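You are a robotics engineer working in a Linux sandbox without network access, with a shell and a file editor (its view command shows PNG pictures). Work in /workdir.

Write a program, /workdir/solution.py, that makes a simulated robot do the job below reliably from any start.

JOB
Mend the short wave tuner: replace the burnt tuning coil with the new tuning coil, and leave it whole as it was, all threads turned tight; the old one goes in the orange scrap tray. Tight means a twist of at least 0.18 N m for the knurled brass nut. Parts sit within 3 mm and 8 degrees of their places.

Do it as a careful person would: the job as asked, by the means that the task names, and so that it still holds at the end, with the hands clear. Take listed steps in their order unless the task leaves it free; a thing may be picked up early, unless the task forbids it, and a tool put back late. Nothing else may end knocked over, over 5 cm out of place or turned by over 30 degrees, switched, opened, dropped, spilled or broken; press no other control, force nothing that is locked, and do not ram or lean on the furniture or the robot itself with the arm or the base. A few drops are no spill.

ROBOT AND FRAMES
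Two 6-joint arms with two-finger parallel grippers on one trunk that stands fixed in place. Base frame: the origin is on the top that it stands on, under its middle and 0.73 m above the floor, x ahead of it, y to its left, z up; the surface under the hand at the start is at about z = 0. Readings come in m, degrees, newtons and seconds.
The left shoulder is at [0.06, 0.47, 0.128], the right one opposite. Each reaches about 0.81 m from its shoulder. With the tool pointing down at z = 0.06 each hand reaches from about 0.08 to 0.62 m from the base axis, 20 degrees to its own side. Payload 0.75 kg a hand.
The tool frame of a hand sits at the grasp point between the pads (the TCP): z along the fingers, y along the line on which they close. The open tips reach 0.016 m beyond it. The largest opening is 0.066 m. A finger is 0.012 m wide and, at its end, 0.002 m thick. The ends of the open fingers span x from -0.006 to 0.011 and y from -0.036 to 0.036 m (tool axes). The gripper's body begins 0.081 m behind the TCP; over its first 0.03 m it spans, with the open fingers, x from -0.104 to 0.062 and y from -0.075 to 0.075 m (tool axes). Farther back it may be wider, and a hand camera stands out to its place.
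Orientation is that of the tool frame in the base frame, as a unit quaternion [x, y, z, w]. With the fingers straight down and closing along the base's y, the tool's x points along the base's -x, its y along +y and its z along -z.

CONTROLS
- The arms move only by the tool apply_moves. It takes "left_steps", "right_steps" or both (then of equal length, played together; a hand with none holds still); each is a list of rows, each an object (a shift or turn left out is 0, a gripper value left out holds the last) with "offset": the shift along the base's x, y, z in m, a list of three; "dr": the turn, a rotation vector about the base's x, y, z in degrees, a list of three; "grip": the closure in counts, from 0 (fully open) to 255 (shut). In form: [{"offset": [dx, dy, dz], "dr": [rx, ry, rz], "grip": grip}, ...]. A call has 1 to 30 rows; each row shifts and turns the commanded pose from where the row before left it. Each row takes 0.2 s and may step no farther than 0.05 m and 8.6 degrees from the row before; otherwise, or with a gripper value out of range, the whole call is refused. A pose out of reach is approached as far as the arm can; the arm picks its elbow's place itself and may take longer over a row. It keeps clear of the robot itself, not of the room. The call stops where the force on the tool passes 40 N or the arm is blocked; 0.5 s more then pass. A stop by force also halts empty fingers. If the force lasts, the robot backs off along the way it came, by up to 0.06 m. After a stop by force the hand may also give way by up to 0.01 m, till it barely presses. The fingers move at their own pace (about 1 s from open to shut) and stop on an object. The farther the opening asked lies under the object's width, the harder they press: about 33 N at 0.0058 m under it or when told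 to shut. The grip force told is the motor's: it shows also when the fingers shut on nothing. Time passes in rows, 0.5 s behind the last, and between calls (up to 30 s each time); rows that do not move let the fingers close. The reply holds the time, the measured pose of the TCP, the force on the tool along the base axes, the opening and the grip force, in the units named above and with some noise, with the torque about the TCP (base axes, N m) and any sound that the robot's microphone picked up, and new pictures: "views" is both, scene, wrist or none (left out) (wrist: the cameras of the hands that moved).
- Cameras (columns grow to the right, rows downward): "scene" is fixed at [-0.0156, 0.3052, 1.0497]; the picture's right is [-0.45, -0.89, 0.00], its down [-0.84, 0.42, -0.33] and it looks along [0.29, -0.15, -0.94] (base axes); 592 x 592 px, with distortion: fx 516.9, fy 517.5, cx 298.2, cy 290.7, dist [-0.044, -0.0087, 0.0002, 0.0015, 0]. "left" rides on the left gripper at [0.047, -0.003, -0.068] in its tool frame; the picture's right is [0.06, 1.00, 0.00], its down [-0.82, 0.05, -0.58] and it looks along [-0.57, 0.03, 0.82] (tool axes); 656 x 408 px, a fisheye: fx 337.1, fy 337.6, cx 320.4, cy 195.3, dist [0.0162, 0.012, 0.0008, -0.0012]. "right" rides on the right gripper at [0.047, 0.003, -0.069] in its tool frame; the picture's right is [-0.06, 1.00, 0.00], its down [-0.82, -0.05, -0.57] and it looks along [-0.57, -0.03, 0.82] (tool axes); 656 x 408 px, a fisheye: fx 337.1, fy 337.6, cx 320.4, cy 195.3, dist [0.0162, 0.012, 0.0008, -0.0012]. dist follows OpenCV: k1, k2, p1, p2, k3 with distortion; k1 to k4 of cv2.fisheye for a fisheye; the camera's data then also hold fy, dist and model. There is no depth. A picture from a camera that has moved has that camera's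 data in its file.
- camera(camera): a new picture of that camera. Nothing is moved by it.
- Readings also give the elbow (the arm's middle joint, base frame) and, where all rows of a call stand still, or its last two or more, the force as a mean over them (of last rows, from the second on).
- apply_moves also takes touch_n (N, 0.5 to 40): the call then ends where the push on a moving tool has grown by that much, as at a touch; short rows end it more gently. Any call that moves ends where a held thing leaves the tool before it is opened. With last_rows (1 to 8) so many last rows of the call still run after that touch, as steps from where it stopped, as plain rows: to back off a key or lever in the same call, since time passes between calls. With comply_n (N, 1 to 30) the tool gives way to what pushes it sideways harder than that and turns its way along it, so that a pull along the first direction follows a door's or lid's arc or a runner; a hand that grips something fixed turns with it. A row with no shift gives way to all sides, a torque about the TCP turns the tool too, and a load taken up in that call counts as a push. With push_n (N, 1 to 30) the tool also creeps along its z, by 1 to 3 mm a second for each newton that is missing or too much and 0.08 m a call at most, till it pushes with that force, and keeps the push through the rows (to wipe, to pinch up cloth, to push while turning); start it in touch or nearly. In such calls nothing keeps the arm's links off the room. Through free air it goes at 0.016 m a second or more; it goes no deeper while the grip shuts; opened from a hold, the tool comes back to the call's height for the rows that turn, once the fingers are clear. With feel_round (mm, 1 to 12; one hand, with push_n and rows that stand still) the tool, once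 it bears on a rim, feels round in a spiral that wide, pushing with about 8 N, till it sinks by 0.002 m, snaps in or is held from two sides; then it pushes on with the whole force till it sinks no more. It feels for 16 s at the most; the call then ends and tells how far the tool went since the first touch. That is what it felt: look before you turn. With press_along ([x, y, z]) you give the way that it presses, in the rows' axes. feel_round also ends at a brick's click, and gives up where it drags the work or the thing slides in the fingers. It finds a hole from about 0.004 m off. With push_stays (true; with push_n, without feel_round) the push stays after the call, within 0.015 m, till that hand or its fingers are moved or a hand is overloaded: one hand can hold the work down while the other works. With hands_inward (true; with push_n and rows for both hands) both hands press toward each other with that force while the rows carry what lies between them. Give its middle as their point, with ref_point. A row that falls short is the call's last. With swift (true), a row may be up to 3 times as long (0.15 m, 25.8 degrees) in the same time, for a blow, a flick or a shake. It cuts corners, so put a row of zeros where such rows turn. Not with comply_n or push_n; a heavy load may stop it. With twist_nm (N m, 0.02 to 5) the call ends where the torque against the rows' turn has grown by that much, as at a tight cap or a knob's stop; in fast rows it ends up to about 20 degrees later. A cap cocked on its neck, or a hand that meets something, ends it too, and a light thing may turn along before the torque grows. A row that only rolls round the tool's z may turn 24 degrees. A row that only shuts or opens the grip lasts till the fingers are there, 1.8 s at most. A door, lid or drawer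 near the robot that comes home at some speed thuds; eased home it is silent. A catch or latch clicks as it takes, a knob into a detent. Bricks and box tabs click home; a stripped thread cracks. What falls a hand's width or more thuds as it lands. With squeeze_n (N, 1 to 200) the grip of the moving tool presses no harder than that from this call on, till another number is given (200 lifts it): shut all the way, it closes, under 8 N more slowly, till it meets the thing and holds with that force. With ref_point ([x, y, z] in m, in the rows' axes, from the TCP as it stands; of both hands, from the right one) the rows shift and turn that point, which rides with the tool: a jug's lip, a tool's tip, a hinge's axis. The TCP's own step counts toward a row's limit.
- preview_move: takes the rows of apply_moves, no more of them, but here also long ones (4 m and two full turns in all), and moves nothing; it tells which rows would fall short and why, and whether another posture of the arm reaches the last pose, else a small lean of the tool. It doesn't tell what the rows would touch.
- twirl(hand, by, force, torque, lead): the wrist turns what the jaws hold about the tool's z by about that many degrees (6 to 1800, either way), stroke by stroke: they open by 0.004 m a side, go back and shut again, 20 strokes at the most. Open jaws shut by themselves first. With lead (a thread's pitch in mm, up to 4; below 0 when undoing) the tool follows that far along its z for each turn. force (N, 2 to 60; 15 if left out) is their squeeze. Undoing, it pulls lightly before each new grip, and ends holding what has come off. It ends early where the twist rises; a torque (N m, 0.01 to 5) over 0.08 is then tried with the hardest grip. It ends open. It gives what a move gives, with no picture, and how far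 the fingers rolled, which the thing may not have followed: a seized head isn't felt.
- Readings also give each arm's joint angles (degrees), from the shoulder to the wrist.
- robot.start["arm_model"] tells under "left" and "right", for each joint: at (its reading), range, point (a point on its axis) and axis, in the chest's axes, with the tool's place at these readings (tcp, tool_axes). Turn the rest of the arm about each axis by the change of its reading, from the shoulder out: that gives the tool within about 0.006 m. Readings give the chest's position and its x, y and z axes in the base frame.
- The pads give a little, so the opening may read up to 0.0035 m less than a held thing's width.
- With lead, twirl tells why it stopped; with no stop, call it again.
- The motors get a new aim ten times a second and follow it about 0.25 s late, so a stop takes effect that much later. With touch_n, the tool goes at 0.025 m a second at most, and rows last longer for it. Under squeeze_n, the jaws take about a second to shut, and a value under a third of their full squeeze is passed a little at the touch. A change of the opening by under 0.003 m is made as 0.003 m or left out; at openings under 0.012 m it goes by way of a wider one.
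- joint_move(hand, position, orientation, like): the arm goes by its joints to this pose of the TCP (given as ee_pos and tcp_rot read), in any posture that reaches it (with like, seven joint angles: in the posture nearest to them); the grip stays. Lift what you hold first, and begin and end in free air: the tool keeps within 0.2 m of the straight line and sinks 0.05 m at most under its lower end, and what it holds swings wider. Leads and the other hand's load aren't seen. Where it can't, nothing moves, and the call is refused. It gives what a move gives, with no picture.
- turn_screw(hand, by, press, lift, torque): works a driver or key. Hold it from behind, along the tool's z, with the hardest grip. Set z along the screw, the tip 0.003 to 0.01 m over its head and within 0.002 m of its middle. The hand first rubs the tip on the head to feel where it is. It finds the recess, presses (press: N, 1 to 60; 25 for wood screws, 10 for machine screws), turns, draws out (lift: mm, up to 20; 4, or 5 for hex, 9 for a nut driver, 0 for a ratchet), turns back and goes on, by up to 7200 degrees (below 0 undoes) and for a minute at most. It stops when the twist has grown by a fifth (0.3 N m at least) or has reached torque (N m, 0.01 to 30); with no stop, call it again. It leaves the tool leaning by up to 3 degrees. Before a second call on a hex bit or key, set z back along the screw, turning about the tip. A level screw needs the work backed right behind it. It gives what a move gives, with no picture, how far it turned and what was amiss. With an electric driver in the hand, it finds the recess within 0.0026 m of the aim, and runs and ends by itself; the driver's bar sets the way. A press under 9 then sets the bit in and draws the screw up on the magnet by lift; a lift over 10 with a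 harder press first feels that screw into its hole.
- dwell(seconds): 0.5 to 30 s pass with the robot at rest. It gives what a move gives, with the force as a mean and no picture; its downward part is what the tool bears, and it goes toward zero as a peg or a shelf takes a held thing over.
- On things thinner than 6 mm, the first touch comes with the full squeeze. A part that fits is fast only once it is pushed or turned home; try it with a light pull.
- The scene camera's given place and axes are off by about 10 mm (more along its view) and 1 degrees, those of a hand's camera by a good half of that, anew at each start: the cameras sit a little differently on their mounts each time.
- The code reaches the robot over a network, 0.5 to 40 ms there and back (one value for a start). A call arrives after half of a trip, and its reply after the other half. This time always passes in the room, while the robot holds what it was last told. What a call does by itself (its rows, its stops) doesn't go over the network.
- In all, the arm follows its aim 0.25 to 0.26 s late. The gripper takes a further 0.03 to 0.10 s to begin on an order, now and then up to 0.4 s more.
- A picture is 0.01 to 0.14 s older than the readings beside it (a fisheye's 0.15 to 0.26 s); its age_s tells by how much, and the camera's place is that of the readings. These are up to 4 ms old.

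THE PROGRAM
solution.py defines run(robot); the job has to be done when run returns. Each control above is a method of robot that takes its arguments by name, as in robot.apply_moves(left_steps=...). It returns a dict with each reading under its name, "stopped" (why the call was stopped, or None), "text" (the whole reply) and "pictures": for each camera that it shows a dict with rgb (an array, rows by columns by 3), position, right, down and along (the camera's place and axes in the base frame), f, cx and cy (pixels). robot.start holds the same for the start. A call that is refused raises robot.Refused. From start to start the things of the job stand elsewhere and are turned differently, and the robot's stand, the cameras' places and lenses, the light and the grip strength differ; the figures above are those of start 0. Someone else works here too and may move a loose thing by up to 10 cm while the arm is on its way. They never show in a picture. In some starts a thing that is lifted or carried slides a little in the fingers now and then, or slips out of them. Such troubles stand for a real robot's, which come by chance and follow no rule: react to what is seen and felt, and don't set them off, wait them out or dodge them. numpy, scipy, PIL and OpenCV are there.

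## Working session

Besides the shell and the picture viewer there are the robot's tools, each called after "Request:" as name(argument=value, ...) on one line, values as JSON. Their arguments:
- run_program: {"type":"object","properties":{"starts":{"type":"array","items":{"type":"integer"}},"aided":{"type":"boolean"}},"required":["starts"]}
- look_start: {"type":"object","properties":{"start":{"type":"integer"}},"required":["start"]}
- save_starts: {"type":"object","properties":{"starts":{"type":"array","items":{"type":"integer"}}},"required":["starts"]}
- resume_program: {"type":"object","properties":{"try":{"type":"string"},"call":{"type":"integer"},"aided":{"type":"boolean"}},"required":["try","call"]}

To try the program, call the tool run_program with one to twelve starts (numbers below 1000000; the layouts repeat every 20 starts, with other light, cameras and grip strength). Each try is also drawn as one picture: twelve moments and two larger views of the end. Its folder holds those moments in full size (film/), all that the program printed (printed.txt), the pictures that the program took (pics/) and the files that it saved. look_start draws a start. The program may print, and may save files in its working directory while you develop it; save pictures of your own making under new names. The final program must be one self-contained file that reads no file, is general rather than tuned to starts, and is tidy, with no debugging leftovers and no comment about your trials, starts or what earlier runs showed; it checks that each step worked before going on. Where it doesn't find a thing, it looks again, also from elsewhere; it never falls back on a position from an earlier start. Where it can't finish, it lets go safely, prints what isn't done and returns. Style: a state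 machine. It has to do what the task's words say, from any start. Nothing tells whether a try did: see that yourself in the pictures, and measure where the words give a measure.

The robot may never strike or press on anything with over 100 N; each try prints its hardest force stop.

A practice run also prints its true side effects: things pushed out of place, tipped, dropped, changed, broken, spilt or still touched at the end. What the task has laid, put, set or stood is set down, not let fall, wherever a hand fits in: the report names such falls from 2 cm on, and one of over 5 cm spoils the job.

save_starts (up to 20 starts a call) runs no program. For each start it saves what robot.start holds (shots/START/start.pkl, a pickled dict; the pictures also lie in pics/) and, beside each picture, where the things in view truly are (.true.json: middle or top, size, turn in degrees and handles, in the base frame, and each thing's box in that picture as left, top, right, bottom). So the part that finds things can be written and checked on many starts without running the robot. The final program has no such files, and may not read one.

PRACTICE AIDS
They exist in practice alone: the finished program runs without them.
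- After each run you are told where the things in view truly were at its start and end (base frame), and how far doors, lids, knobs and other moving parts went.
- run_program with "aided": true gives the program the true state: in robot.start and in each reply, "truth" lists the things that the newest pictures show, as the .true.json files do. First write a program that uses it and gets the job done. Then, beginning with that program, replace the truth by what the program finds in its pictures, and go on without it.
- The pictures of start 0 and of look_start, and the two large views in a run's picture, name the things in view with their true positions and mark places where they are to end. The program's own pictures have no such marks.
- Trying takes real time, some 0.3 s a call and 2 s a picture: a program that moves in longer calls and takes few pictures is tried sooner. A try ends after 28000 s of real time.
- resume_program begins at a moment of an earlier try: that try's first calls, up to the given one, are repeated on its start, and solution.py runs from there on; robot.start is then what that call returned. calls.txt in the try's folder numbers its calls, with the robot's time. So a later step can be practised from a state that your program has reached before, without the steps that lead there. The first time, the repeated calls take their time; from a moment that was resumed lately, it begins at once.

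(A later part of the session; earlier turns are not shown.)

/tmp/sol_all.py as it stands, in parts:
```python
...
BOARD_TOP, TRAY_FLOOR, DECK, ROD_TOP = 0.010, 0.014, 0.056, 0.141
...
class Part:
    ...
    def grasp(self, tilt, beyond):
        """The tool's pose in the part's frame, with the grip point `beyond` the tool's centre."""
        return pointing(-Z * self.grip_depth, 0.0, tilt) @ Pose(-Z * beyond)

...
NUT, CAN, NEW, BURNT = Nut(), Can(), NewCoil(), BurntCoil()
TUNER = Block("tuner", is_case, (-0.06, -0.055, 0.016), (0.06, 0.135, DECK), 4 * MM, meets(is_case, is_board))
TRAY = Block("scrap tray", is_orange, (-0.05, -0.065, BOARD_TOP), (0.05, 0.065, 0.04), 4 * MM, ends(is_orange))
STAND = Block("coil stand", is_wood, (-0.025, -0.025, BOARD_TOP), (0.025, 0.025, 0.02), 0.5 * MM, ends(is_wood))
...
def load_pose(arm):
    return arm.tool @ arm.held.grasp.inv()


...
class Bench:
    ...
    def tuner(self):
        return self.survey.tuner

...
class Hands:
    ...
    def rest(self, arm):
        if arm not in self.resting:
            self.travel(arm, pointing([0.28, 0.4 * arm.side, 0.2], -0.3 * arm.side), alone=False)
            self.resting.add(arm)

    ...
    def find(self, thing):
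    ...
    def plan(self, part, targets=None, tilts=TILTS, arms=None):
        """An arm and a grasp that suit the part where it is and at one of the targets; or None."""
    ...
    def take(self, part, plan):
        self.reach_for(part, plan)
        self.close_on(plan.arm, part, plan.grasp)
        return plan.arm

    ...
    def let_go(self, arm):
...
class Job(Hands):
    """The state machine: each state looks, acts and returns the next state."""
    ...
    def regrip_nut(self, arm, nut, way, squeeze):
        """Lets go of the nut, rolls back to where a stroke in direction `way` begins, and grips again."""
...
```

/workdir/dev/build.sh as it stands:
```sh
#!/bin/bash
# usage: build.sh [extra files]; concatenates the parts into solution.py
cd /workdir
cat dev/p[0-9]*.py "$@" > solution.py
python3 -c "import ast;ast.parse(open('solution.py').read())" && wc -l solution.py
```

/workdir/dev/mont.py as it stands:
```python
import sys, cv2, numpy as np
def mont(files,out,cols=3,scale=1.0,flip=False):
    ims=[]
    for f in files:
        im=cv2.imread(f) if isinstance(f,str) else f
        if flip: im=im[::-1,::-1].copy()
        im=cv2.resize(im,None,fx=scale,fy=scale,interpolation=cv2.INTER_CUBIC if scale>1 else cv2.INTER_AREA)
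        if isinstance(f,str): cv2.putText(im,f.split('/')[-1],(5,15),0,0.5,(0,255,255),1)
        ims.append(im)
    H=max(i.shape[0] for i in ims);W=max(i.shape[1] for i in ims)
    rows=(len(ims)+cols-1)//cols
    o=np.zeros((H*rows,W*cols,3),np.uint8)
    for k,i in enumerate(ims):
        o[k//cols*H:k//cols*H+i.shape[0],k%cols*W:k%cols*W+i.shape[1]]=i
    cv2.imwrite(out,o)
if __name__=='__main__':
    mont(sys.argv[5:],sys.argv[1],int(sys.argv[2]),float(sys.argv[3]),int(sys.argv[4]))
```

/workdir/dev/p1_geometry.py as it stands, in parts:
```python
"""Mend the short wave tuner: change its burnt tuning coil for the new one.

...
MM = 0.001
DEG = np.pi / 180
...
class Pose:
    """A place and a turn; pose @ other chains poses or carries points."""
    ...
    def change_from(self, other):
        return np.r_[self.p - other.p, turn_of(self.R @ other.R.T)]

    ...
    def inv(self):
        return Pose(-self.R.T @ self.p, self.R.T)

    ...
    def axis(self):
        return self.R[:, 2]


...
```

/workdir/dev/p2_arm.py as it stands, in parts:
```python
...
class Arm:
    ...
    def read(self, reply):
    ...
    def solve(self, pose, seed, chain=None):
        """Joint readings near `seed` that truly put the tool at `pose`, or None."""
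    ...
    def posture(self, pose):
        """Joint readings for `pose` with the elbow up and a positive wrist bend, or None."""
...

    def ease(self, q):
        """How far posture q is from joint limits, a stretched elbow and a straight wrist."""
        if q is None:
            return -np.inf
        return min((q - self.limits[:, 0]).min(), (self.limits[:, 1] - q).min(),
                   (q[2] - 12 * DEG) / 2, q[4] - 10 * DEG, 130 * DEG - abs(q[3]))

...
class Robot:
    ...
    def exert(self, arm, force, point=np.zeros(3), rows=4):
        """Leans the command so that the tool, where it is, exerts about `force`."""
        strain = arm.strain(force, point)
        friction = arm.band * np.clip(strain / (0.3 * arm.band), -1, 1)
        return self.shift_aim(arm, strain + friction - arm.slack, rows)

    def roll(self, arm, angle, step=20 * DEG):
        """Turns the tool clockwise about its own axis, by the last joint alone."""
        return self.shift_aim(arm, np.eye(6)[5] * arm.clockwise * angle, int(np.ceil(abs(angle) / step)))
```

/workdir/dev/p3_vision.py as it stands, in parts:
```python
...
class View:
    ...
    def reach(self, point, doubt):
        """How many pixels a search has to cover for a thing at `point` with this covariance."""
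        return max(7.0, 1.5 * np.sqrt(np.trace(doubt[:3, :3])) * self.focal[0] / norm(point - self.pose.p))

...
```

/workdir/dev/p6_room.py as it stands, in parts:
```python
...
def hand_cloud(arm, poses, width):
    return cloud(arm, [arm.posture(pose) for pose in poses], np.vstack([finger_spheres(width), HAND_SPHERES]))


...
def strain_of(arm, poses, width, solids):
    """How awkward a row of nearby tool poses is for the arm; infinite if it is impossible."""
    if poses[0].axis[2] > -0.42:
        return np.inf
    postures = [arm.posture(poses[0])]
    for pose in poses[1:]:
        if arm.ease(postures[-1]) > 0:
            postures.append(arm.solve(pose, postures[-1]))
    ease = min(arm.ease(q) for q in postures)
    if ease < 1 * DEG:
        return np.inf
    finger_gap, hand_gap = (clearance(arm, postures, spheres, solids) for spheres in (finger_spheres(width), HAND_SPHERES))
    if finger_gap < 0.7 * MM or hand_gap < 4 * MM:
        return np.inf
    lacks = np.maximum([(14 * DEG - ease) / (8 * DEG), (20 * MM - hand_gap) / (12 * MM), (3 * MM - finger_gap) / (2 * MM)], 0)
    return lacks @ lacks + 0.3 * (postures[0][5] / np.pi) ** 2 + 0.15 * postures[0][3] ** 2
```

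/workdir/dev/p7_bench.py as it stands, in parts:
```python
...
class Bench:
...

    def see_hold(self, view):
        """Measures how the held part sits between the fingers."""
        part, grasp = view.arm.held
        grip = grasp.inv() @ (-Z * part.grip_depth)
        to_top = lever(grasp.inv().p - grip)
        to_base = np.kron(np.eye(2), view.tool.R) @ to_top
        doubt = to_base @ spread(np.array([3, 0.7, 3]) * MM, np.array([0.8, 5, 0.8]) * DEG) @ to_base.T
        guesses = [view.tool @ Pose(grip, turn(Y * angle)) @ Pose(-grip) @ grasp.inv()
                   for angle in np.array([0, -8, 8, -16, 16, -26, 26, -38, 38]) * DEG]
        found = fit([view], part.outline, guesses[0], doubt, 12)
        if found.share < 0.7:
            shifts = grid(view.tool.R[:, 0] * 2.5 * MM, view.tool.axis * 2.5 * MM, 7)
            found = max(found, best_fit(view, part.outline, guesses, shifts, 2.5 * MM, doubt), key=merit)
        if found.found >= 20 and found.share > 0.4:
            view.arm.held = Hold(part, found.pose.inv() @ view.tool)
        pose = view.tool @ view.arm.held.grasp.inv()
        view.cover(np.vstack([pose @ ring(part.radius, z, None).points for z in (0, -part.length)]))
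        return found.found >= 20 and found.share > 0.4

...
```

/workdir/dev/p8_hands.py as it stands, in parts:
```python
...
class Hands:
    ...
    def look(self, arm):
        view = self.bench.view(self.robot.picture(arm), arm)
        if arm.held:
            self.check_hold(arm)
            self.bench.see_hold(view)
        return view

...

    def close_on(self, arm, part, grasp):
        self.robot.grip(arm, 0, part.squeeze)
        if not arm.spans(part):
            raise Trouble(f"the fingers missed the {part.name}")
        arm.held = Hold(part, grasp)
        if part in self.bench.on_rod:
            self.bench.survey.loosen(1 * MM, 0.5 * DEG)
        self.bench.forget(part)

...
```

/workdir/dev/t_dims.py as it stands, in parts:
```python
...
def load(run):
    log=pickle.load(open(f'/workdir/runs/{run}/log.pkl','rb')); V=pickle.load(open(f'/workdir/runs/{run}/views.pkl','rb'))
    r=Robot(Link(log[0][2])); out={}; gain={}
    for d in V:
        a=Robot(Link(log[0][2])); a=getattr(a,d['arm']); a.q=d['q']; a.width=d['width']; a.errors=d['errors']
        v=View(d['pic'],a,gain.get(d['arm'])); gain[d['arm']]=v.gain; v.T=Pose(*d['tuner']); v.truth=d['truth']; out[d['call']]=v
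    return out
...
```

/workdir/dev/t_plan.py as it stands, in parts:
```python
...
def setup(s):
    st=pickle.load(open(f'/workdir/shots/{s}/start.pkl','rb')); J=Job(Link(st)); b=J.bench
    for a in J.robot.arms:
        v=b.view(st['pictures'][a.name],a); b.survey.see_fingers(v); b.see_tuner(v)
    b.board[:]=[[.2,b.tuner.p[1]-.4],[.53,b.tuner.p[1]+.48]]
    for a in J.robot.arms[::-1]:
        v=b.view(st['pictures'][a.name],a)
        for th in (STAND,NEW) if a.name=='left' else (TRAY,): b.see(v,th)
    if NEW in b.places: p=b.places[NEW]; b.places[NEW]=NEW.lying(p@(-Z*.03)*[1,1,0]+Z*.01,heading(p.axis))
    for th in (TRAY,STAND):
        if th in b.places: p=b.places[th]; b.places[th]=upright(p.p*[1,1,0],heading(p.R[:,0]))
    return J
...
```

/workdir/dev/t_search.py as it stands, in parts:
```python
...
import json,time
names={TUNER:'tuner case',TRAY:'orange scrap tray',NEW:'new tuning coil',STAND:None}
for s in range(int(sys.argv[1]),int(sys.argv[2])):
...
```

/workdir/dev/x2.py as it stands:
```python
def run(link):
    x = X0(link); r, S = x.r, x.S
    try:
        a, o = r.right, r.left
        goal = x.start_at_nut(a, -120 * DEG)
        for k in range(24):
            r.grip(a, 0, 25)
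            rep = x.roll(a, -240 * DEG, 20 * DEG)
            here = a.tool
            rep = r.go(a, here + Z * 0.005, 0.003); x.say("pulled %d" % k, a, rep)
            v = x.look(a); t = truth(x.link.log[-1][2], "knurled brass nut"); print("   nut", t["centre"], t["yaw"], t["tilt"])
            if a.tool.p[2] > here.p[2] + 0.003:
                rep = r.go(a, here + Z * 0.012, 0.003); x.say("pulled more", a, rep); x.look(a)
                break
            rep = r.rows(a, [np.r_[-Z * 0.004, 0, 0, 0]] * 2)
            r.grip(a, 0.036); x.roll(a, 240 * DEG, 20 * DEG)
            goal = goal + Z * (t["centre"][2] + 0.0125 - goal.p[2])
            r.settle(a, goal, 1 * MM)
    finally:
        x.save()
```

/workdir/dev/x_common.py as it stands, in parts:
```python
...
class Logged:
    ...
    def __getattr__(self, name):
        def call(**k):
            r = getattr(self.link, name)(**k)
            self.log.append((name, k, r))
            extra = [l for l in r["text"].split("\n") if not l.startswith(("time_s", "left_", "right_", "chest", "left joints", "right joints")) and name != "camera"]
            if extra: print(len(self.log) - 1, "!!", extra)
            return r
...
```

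```bash
cd /workdir/dev; cat >> lib.py <<'E'
def rep(f,*pairs):
    s=open('/workdir/dev/'+f).read()
    for a,b in pairs:
        assert a in s,(f,a); s=s.replace(a,b)
    open('/workdir/dev/'+f,'w').write(s)
E
cat > ed.py <<'E'
def rep(f,*pairs):
    s=open('/workdir/dev/'+f).read()
    for a,b in pairs:
        assert a in s,(f,a); s=s.replace(a,b)
    open('/workdir/dev/'+f,'w').write(s)
E
python3 - <<'E'
from ed import rep
rep('p6_room.py',('''    postures = [arm.posture(poses[0])]
    for pose in poses[1:]:
        if arm.ease(postures[-1]) > 0:
            postures.append(arm.solve(pose, postures[-1]))
''','''    postures = arm.postures(poses)
'''),("[arm.posture(pose) for pose in poses]","arm.postures(poses)"))
rep('p2_arm.py',('''    def ease(self, q):''','''    def postures(self, poses):
        """Postures for a row of nearby poses, up to the first that is out of reach."""
        found = [self.posture(poses[0])]
        for pose in poses[1:]:
            if self.ease(found[-1]) > 0:
                found.append(self.solve(pose, found[-1]))
        return found

    def ease(self, q):'''))
E
python3 t_plan.py 0 10 > /tmp/a.txt 2>&1 & python3 t_plan.py 10 20 > /tmp/b.txt 2>&1; wait; cat /tmp/a.txt /tmp/b.txt
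```

```text
0 y0.06 nut l t0 s0.3/0.3 | can l t0 s0.0/0.8 [0.12 0.06] | pull l t20 s0.0 holdroll 99 | scrap r t-55 s0.2/0.2 | new h83 l t-55 s0.2/0.2 b7 q[-55.  89. -66.] t3
1 y0.06 nut l t0 s0.3/0.3 | can l t0 s0.0/0.7 [0.12 0.06] | pull l t20 s0.0 holdroll 99 | scrap r t-55 s0.2/0.2 | new h126 l t-55 s0.3/0.2 b7 q[-51.  91. -64.] t2
2 y-0.04 nut r t0 s0.2/0.3 | can r t0 s0.0/0.4 [ 0.11 -0.1 ] | pull l t20 s0.0 holdroll 92 | scrap r t-55 s0.2/0.2 | new h-104 r t-55 s0.0/0.2 b7 q[-51.  92. -65.] t2
3 y-0.04 nut r t0 s0.3/0.3 | can r t0 s0.0/0.4 [ 0.11 -0.1 ] | pull l t20 s0.0 holdroll 89 | scrap r t-55 s0.2/0.2 | new h29 l t-55 s0.2/0.2 b7 q[58. 83. 80.] t2
4 y0.06 nut l t0 s0.3/0.3 | can l t0 s0.0/0.7 [0.12 0.06] | pull l t20 s0.0 holdroll 99 | scrap r t-55 s0.2/0.2 | new h-121 l t-55 s0.2/0.1 b7 q[-48.  90. -65.] t2
5 y-0.09 nut r t0 s0.3/0.3 | can r t0 s0.0/0.4 [ 0.11 -0.1 ] | pull l t28 s0.0 holdroll 81 | scrap r t-55 s0.1/0.2 | new h91 l t-55 s0.3/0.3 b7 q[-64.  39. -97.] t2
6 y-0.04 nut r t0 s0.3/0.3 | can r t0 s0.0/0.1 [ 0.12 -0.1 ] | pull l t20 s0.0 holdroll 87 | scrap r t-55 s0.2/0.3 | new h96 l t55 s0.2/0.3 b14 q[-73.  35.  90.] t2
7 y0.01 nut l t0 s0.3/0.3 | can r t15 s0.0/0.0 [ 0.12 -0.1 ] | pull l t20 s0.0 holdroll 96 | scrap r t-55 s0.3/0.2 | new h-169 l t-55 s0.3/0.2 b7 q[-50.  95. -72.] t3
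8 y0.05 nut l t0 s0.3/0.3 | can l t0 s0.0/0.7 [0.12 0.06] | pull l t20 s0.0 holdroll 101 | scrap r t-55 s0.2/0.2 | new h-132 l t62 s1.0/0.4 b14 q[-60.  95. 117.] t3
9 y-0.04 nut r t0 s0.3/0.3 | can r t0 s0.0/0.4 [ 0.11 -0.1 ] | pull l t20 s0.0 holdroll 90 | scrap r t-55 s0.2/0.2 | new h-85 l t-62 s0.5/0.4 b7 q[-90.  38. -71.] t2
10 y-0.05 nut r t0 s0.2/0.3 | can r t0 s0.0/0.4 [ 0.12 -0.1 ] | pull l t20 s0.0 holdroll 90 | scrap r t-55 s0.2/0.2 | new h-81 NONE relay l t90 s0.0/0.0 b14 q[-5. 62. 46.] t3
11 y-0.04 nut r t0 s0.2/0.2 | can r t0 s0.0/0.4 [ 0.11 -0.1 ] | pull l t20 s0.0 holdroll 90 | scrap r t-55 s0.2/0.2 | new h-59 l t-62 s0.5/0.4 b14 q[-87.  36. -69.] t2
12 y0.01 nut l t0 s0.3/0.3 | can r t15 s0.0/0.0 [ 0.12 -0.1 ] | pull l t20 s0.0 holdroll 96 | scrap r t-55 s0.3/0.2 | new h-95 l t-62 s0.3/0.3 b14 q[-77.  49. -63.] t3
13 y-0.04 nut r t0 s0.2/0.3 | can r t0 s0.0/0.3 [ 0.12 -0.1 ] | pull l t20 s0.0 holdroll 90 | scrap r t-55 s0.2/0.2 | new h82 l t-55 s0.2/0.2 b7 q[54. 85. 80.] t2
14 y0.06 nut l t0 s0.2/0.3 | can l t0 s0.0/0.7 [0.12 0.06] | pull l t20 s0.0 holdroll 102 | scrap r t-55 s0.2/0.2 | new h97 l t-55 s0.3/0.2 b7 q[-52.  89. -64.] t2
15 y-0.10 nut r t0 s0.3/0.3 | can r t0 s0.0/0.4 [ 0.12 -0.1 ] | pull l t28 s0.0 holdroll 82 | scrap r t-55 s0.1/0.3 | new h-23 l t-62 s0.5/0.4 b7 q[-79.  42. -84.] t2
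16 y0.06 nut l t0 s0.3/0.3 | can l t0 s0.0/0.7 [0.12 0.06] | pull l t20 s0.0 holdroll 98 | scrap r t-55 s0.2/0.2 | new h-89 NONE relay l t90 s0.0/0.0 b7 q[ 1. 52. 36.] t2
17 y-0.09 nut r t0 s0.3/0.3 | can r t0 s0.0/0.4 [ 0.11 -0.1 ] | pull l t28 s0.0 holdroll 82 | scrap r t-55 s0.1/0.2 | new h-18 l t55 s0.0/0.2 b7 q[-60.  23.  77.] t2
18 y0.06 nut l t0 s0.3/0.3 | can l t0 s0.0/0.7 [0.12 0.06] | pull l t20 s0.0 holdroll 99 | scrap r t-55 s0.2/0.2 | new h120 l t-62 s1.4/0.2 b7 q[-56.  92. -62.] t3
19 y-0.09 nut r t0 s0.3/0.3 | can r t0 s0.0/0.4 [ 0.12 -0.1 ] | pull l t28 s0.0 holdroll 87 | scrap r t-55 s0.1/0.2 | new h-87 l t-55 s0.2/0.3 b7 q[-64.  40. -94.] t2
```

```bash
cd /workdir/dev
cat > debug.py <<'E'


# ======================= dev logging only =======================
import pickle, traceback, time
np.set_printoptions(precision=1, suppress=True, linewidth=200)
LOG, VIEWS, CALLS = [], [], []


def say(*a):
    LOG.append(f"{len(CALLS):4d} " + " ".join(str(x) for x in a))


def md(d):
    return np.r_[d[:3] * 1e3, d[3:] / DEG]


class Logged:
    def __init__(self, link):
        self.link, self.start, self.Refused = link, link.start, link.Refused
        self.truth = None

    def __getattr__(self, name):
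        def call(**k):
            r = getattr(self.link, name)(**k)
            CALLS.append((name, k, {x: y for x, y in r.items() if x not in ("pictures",)}))
            if name == "camera": self.truth = r.get("truth")
            extra = [l for l in r["text"].split("\n") if not l.startswith(("time_s", "left_", "right_", "chest", "left joints", "right joints")) and name != "camera"]
            if extra: say("!!", extra)
            return r
        return call


def wrap_method(cls, name, after, before=None):
    orig = getattr(cls, name)
    def f(self, *a, **k):
        if before: before(self, *a, **k)
        r = orig(self, *a, **k)
        if after: after(self, r, *a, **k)
        return r
    f.__name__, f.__doc__ = orig.__name__, orig.__doc__
    setattr(cls, name, f)


FITS = []
_fit = fit
def fit(views, outline, *a, **k):
    f = _fit(views, outline, *a, **k); FITS.append(f); return f
_best = best_fit
def best_fit(*a, **k):
    f = _best(*a, **k); FITS.append(f); return f

TRUE = {NUT: "knurled brass nut", CAN: "screening can", NEW: "new tuning coil", BURNT: "burnt tuning coil", TRAY: "orange scrap tray", TUNER: "tuner case", STAND: ""}
JOB = []
def true_of(thing):
    for t in JOB[0].robot.link.truth or []:
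        if t["name"] == TRUE[thing] and "centre" in t: return t
def vs_truth(thing, pose):
    t = true_of(thing)
    if not t or pose is None: return ""
    c = pose @ (-Z * thing.length / 2) if isinstance(thing, Part) else pose @ np.array([0, 0.04 * (thing is TUNER), t["centre"][2]])
    return f"err {(c - t['centre']) * 1e3} tilt {np.arccos(np.clip(pose.axis[2], -1, 1)) / DEG:.0f}/{t['tilt']}"
def lastfit():
    return f"{FITS[-1].found}/{FITS[-1].share:.2f}" if FITS else "-"
def on_view(self, v, pic, arm):
    VIEWS.append(dict(call=len(CALLS), arm=arm.name, pic=pic, q=arm.q, width=arm.width, errors=arm.errors, gain=v.gain, tuner=(self.tuner.p, self.tuner.R),
                      on_rod={p.name: z for p, z in self.on_rod.items()}, places={p.name: (x.p, x.R) for p, x in self.places.items()},
                      held=arm.held and (arm.held.part.name, arm.held.grasp.p, arm.held.grasp.R), truth=JOB[0].robot.link.truth))
    say("view", len(VIEWS) - 1, arm.name)
wrap_method(Bench, "view", on_view)
wrap_method(Bench, "see", lambda s, r, v, t, **k: say("  see", t.name, lastfit(), None if r is None else (r.p * 1e3), "rod" if t in s.on_rod else "", vs_truth(t, r)), lambda *a, **k: FITS.clear())
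PRE = {}
def pre_tuner(s, v): FITS.clear(); PRE["t"] = v.pose.inv() @ (s.tuner @ (Z * ROD_TOP))
wrap_method(Bench, "see_tuner", lambda s, r, v: say("  tuner", r, len(FITS), lastfit(), "rod moved in view", v.pose.R @ (v.pose.inv() @ (s.tuner @ (Z * ROD_TOP)) - PRE["t"]) * 1e3, vs_truth(TUNER, s.tuner)), pre_tuner)
def pre_hold(s, v): FITS.clear(); PRE["h"] = v.arm.held.grasp
wrap_method(Bench, "see_hold", lambda s, r, v: say("  hold", r, len(FITS), lastfit(), "change", md(v.arm.held.grasp.inv().change_from(PRE["h"].inv())), vs_truth(v.arm.held.part, load_pose(v.arm))), pre_hold)
def state_of(arm):
    o = f"{arm.name[0]} w {arm.width * 1e3:.1f} F {arm.force} tw {arm.twist:.2f}"
    p = load_pose(arm) if arm.held else arm.tool
    return o + f" {'load' if arm.held else 'tool'} {(JOB[0].bench.tuner.inv() @ p).p * 1e3}"
wrap_method(Hands, "plan", lambda s, r, part, *a, **k: say("plan", part.name, r and (r.arm.name, round(np.arctan2(r.grasp.axis[0], -r.grasp.axis[2]) / DEG), r.arm.posture(r.pose @ r.grasp) / DEG)))
wrap_method(Hands, "close_on", lambda s, r, arm, *a: say("gripped", state_of(arm)))
wrap_method(Hands, "lower", lambda s, r, arm, *a: say("lowered", f"{r * 1e3:.1f}", state_of(arm)))
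wrap_method(Hands, "check_hold", None, lambda s, arm: say("  check", state_of(arm)))
wrap_method(Robot, "exert", lambda s, r, arm, force, *a, **k: say("  exert", force, state_of(arm)))
wrap_method(Robot, "roll", lambda s, r, arm, angle, *a, **k: say("  roll", round(angle / DEG, 1), state_of(arm)))
wrap_method(Robot, "settle", lambda s, r, arm, *a, **k: say("  settle", r, len(CALLS) - PRE["s"]), lambda *a, **k: PRE.update(s=len(CALLS)))
for _n in [n for n, f in vars(Job).items() if callable(f) and f.__doc__ and f.__doc__[0].islower()] + ["recover"]:
    wrap_method(Job, _n, None, lambda s, *a, n=_n: say("STATE", n))
_stripe = stripe_heading
def stripe_heading(v, p):
    r = _stripe(v, p); say("  stripe", r and round(r / DEG, 1)); return r
_print = print
def print(*a):
    say("PRINT", *a); _print(len(CALLS), *a)


def run(robot):
    job = Job(Logged(robot)); JOB.append(job)
    try:
        job.run()
    except Exception:
        print(traceback.format_exc()[-900:])
    finally:
        open("log.txt", "w").write("\n".join(LOG) + "\n")
        pickle.dump(dict(start=robot.start, views=VIEWS, calls=CALLS), open("views.pkl", "wb"))
        _print("calls", len(CALLS), "views", len(VIEWS), "cpu", round(time.process_time()))
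E
cat > x_tight.py <<'E'


def tighten_nut(self):
    """tightening the nut"""
    robot, bench = self.robot, self.bench
    arm = self.take(NUT, self.plan(NUT, tilts=[0]))
    nut = load_pose(arm)
    for stroke in range(11):
        self.regrip_nut(arm, nut, 1, 10)
        robot.exert(arm, -Z * 2)
        for k in range(7):
            robot.roll(arm, 41 * DEG)
            if arm.twist > 0.2: break
        else:
            nut = Pose([*nut.p[:2], max(NUT.home, nut.p[2] - 0.8 * MM)], nut.R); continue
        break
    for k in range(4): robot.roll(arm, 5 * DEG)
    robot.roll(arm, -1.5 * DEG)
    self.regrip_nut(arm, nut, 1, 200)
    for k in range(25):
        robot.roll(arm, 0.6 * DEG)
        if arm.twist > 0.45: break
    robot.roll(arm, -2 * DEG)
    self.let_go(arm); self.find(NUT)
    for a in robot.arms: self.rest(a)
Job.tighten_nut = tighten_nut
E
./build.sh dev/x_tight.py dev/debug.py
```

```text
1918 solution.py
```

Request:
run_program(starts=[0,2], aided=true)

```text
start 0: the program ran to its end; ended at 80 s after 63 calls; force stops 0; side effects: none; picture: runs/015_start0/film.png
truly, at the start (base frame, m): screening can middle [0.345, 0.06, 0.092], turned -90.0 degrees; new tuning coil middle [0.284, 0.272, 0.026], turned -174.0 degrees; knurled brass nut middle [0.345, 0.06, 0.134], turned -90.0 degrees; orange scrap tray top [0.345, -0.18, 0.014], turned -90.0 degrees; tuner case middle [0.345, 0.1, 0.076], turned -90.0 degrees; orange scrap tray middle [0.345, -0.18, 0.025], turned -90.0 degrees; tuner repair board middle [0.365, 0.1, 0.01], turned -90.0 degrees; tuner leaflet middle [0.645, 0.328, 0.133], turned -90.0 degrees; blue antistatic t-shirt middle [0.635, -0.018, 0.049], its own corners (two of the hem, then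 the upper outer ends) [[0.543, -0.026, 0.01], [0.645, 0.002, 0.007], [0.554, -0.146, 0.017], [0.567, 0.042, 0.006]], the middle of its top edge [0.743, -0.049, 0.01], 12% lying open; washing basket middle [0.643, -0.04, 0.06], turned -90.0 degrees; yellow measuring lead middle [0.462, -0.372, 0.002]
truly, at the end (base frame, m): screening can middle [0.345, 0.06, 0.092], turned -90.0 degrees; new tuning coil middle [0.284, 0.272, 0.026], turned -174.0 degrees; knurled brass nut middle [0.345, 0.06, 0.134], turned -90.0 degrees; orange scrap tray top [0.345, -0.18, 0.014], turned -90.0 degrees; tuner case middle [0.345, 0.1, 0.076], turned -90.0 degrees; tuner repair board middle [0.365, 0.1, 0.01], turned -90.0 degrees; blue measuring lead middle [0.461, -0.425, 0.002]; yellow measuring lead middle [0.462, -0.372, 0.002]; orange scrap tray middle [0.345, -0.18, 0.025], turned -90.0 degrees; blue test plug middle [0.592, -0.411, 0.007], turned -90.0 degrees; yellow test plug middle [0.592, -0.386, 0.007], turned -90.0 degrees; blue test plug middle [0.592, -0.439, 0.007], turned -90.0 degrees; yellow test plug middle [0.592, -0.358, 0.007], turned -90.0 degrees; blue antistatic t-shirt middle [0.635, -0.018, 0.049], its own corners (two of the hem, then the upper outer ends) [[0.543, -0.026, 0.01], [0.645, 0.002, 0.007], [0.554, -0.146, 0.017], [0.567, 0.042, 0.006]], the middle of its top edge [0.743, -0.049, 0.01], 12% lying open; washing basket middle [0.643, -0.04, 0.06], turned -90.0 degrees; tuner leaflet middle [0.645, 0.328, 0.133], turned -90.0 degrees
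30 take_off_nut: no hand can take the nut where it is
34 take_off_nut: no hand can take the nut where it is
38 take_off_nut: no hand can take the nut where it is
42 take_off_nut: no hand can take the nut where it is
46 take_off_nut: no hand can take the nut where it is
50 take_off_nut: no hand can take the nut where it is
54 take_off_nut: no hand can take the nut where it is
58 take_off_nut: no hand can take the nut where it is
62 take_off_nut: no hand can take the nut where it is
63 not done: taking off the nut
calls 63 views 19 cpu 4

start 2: the program ran to its end; ended at 544 s after 360 calls; force stops 0; side effects: none; picture: runs/015_start2/film.png
truly, at the start (base frame, m): screening can middle [0.345, -0.04, 0.092], turned -90.0 degrees; new tuning coil middle [0.265, 0.208, 0.026], turned 176.0 degrees; knurled brass nut middle [0.345, -0.04, 0.134], turned -90.0 degrees; orange scrap tray top [0.345, -0.28, 0.014], turned -90.0 degrees; tuner case middle [0.345, 0.0, 0.076], turned -90.0 degrees; orange scrap tray middle [0.345, -0.28, 0.025], turned -90.0 degrees; tuner repair board middle [0.365, 0.0, 0.01], turned -90.0 degrees; tuner leaflet middle [0.645, 0.228, 0.133], turned -90.0 degrees; blue antistatic t-shirt middle [0.635, -0.118, 0.049], its own corners (two of the hem, then the upper outer ends) [[0.543, -0.126, 0.01], [0.645, -0.098, 0.007], [0.554, -0.246, 0.017], [0.567, -0.058, 0.006]], the middle of its top edge [0.743, -0.149, 0.01], 12% lying open; washing basket middle [0.643, -0.14, 0.06], turned -90.0 degrees; yellow measuring lead middle [0.462, -0.472, 0.002]
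truly, at the end (base frame, m): screening can middle [0.344, -0.043, 0.092], turned 81.0 degrees; new tuning coil middle [0.345, -0.042, 0.088], turned 89.0 degrees; knurled brass nut middle [0.239, -0.047, 0.017], turned 69.0 degrees; burnt tuning coil middle [0.342, -0.302, 0.03], turned 179.0 degrees; orange scrap tray top [0.345, -0.281, 0.014], turned -90.0 degrees; tuner case middle [0.345, -0.002, 0.076], turned -91.0 degrees; tuner repair board middle [0.365, -0.001, 0.01], turned -90.0 degrees; black measuring lead middle [0.461, 0.472, 0.002]; orange scrap tray middle [0.345, -0.281, 0.025], turned -90.0 degrees; red measuring lead middle [0.461, 0.525, 0.002]; black test plug middle [0.592, 0.458, 0.007], turned -90.0 degrees; black test plug middle [0.592, 0.486, 0.007], turned -90.0 degrees; red test plug middle [0.592, 0.511, 0.007], turned -90.0 degrees; red test plug middle [0.592, 0.539, 0.007], turned -90.0 degrees; tuner leaflet middle [0.645, 0.228, 0.133], turned -90.0 degrees; blue antistatic t-shirt middle [0.635, -0.118, 0.049], its own corners (two of the hem, then the upper outer ends) [[0.543, -0.126, 0.01], [0.645, -0.098, 0.007], [0.554, -0.246, 0.017], [0.567, -0.058, 0.006]], the middle of its top edge [0.743, -0.149, 0.01], 12% lying open
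31 take_off_nut: no hand can take the nut where it is
331 lay_on_nut: no hand can take the nut where it is
335 lay_on_nut: no hand can take the nut where it is
339 lay_on_nut: no hand can take the nut where it is
343 lay_on_nut: no hand can take the nut where it is
347 lay_on_nut: no hand can take the nut where it is
351 lay_on_nut: no hand can take the nut where it is
355 lay_on_nut: no hand can take the nut where it is
359 lay_on_nut: no hand can take the nut where it is
360 not done: putting the nut on the rod
calls 360 views 60 cpu 43
```

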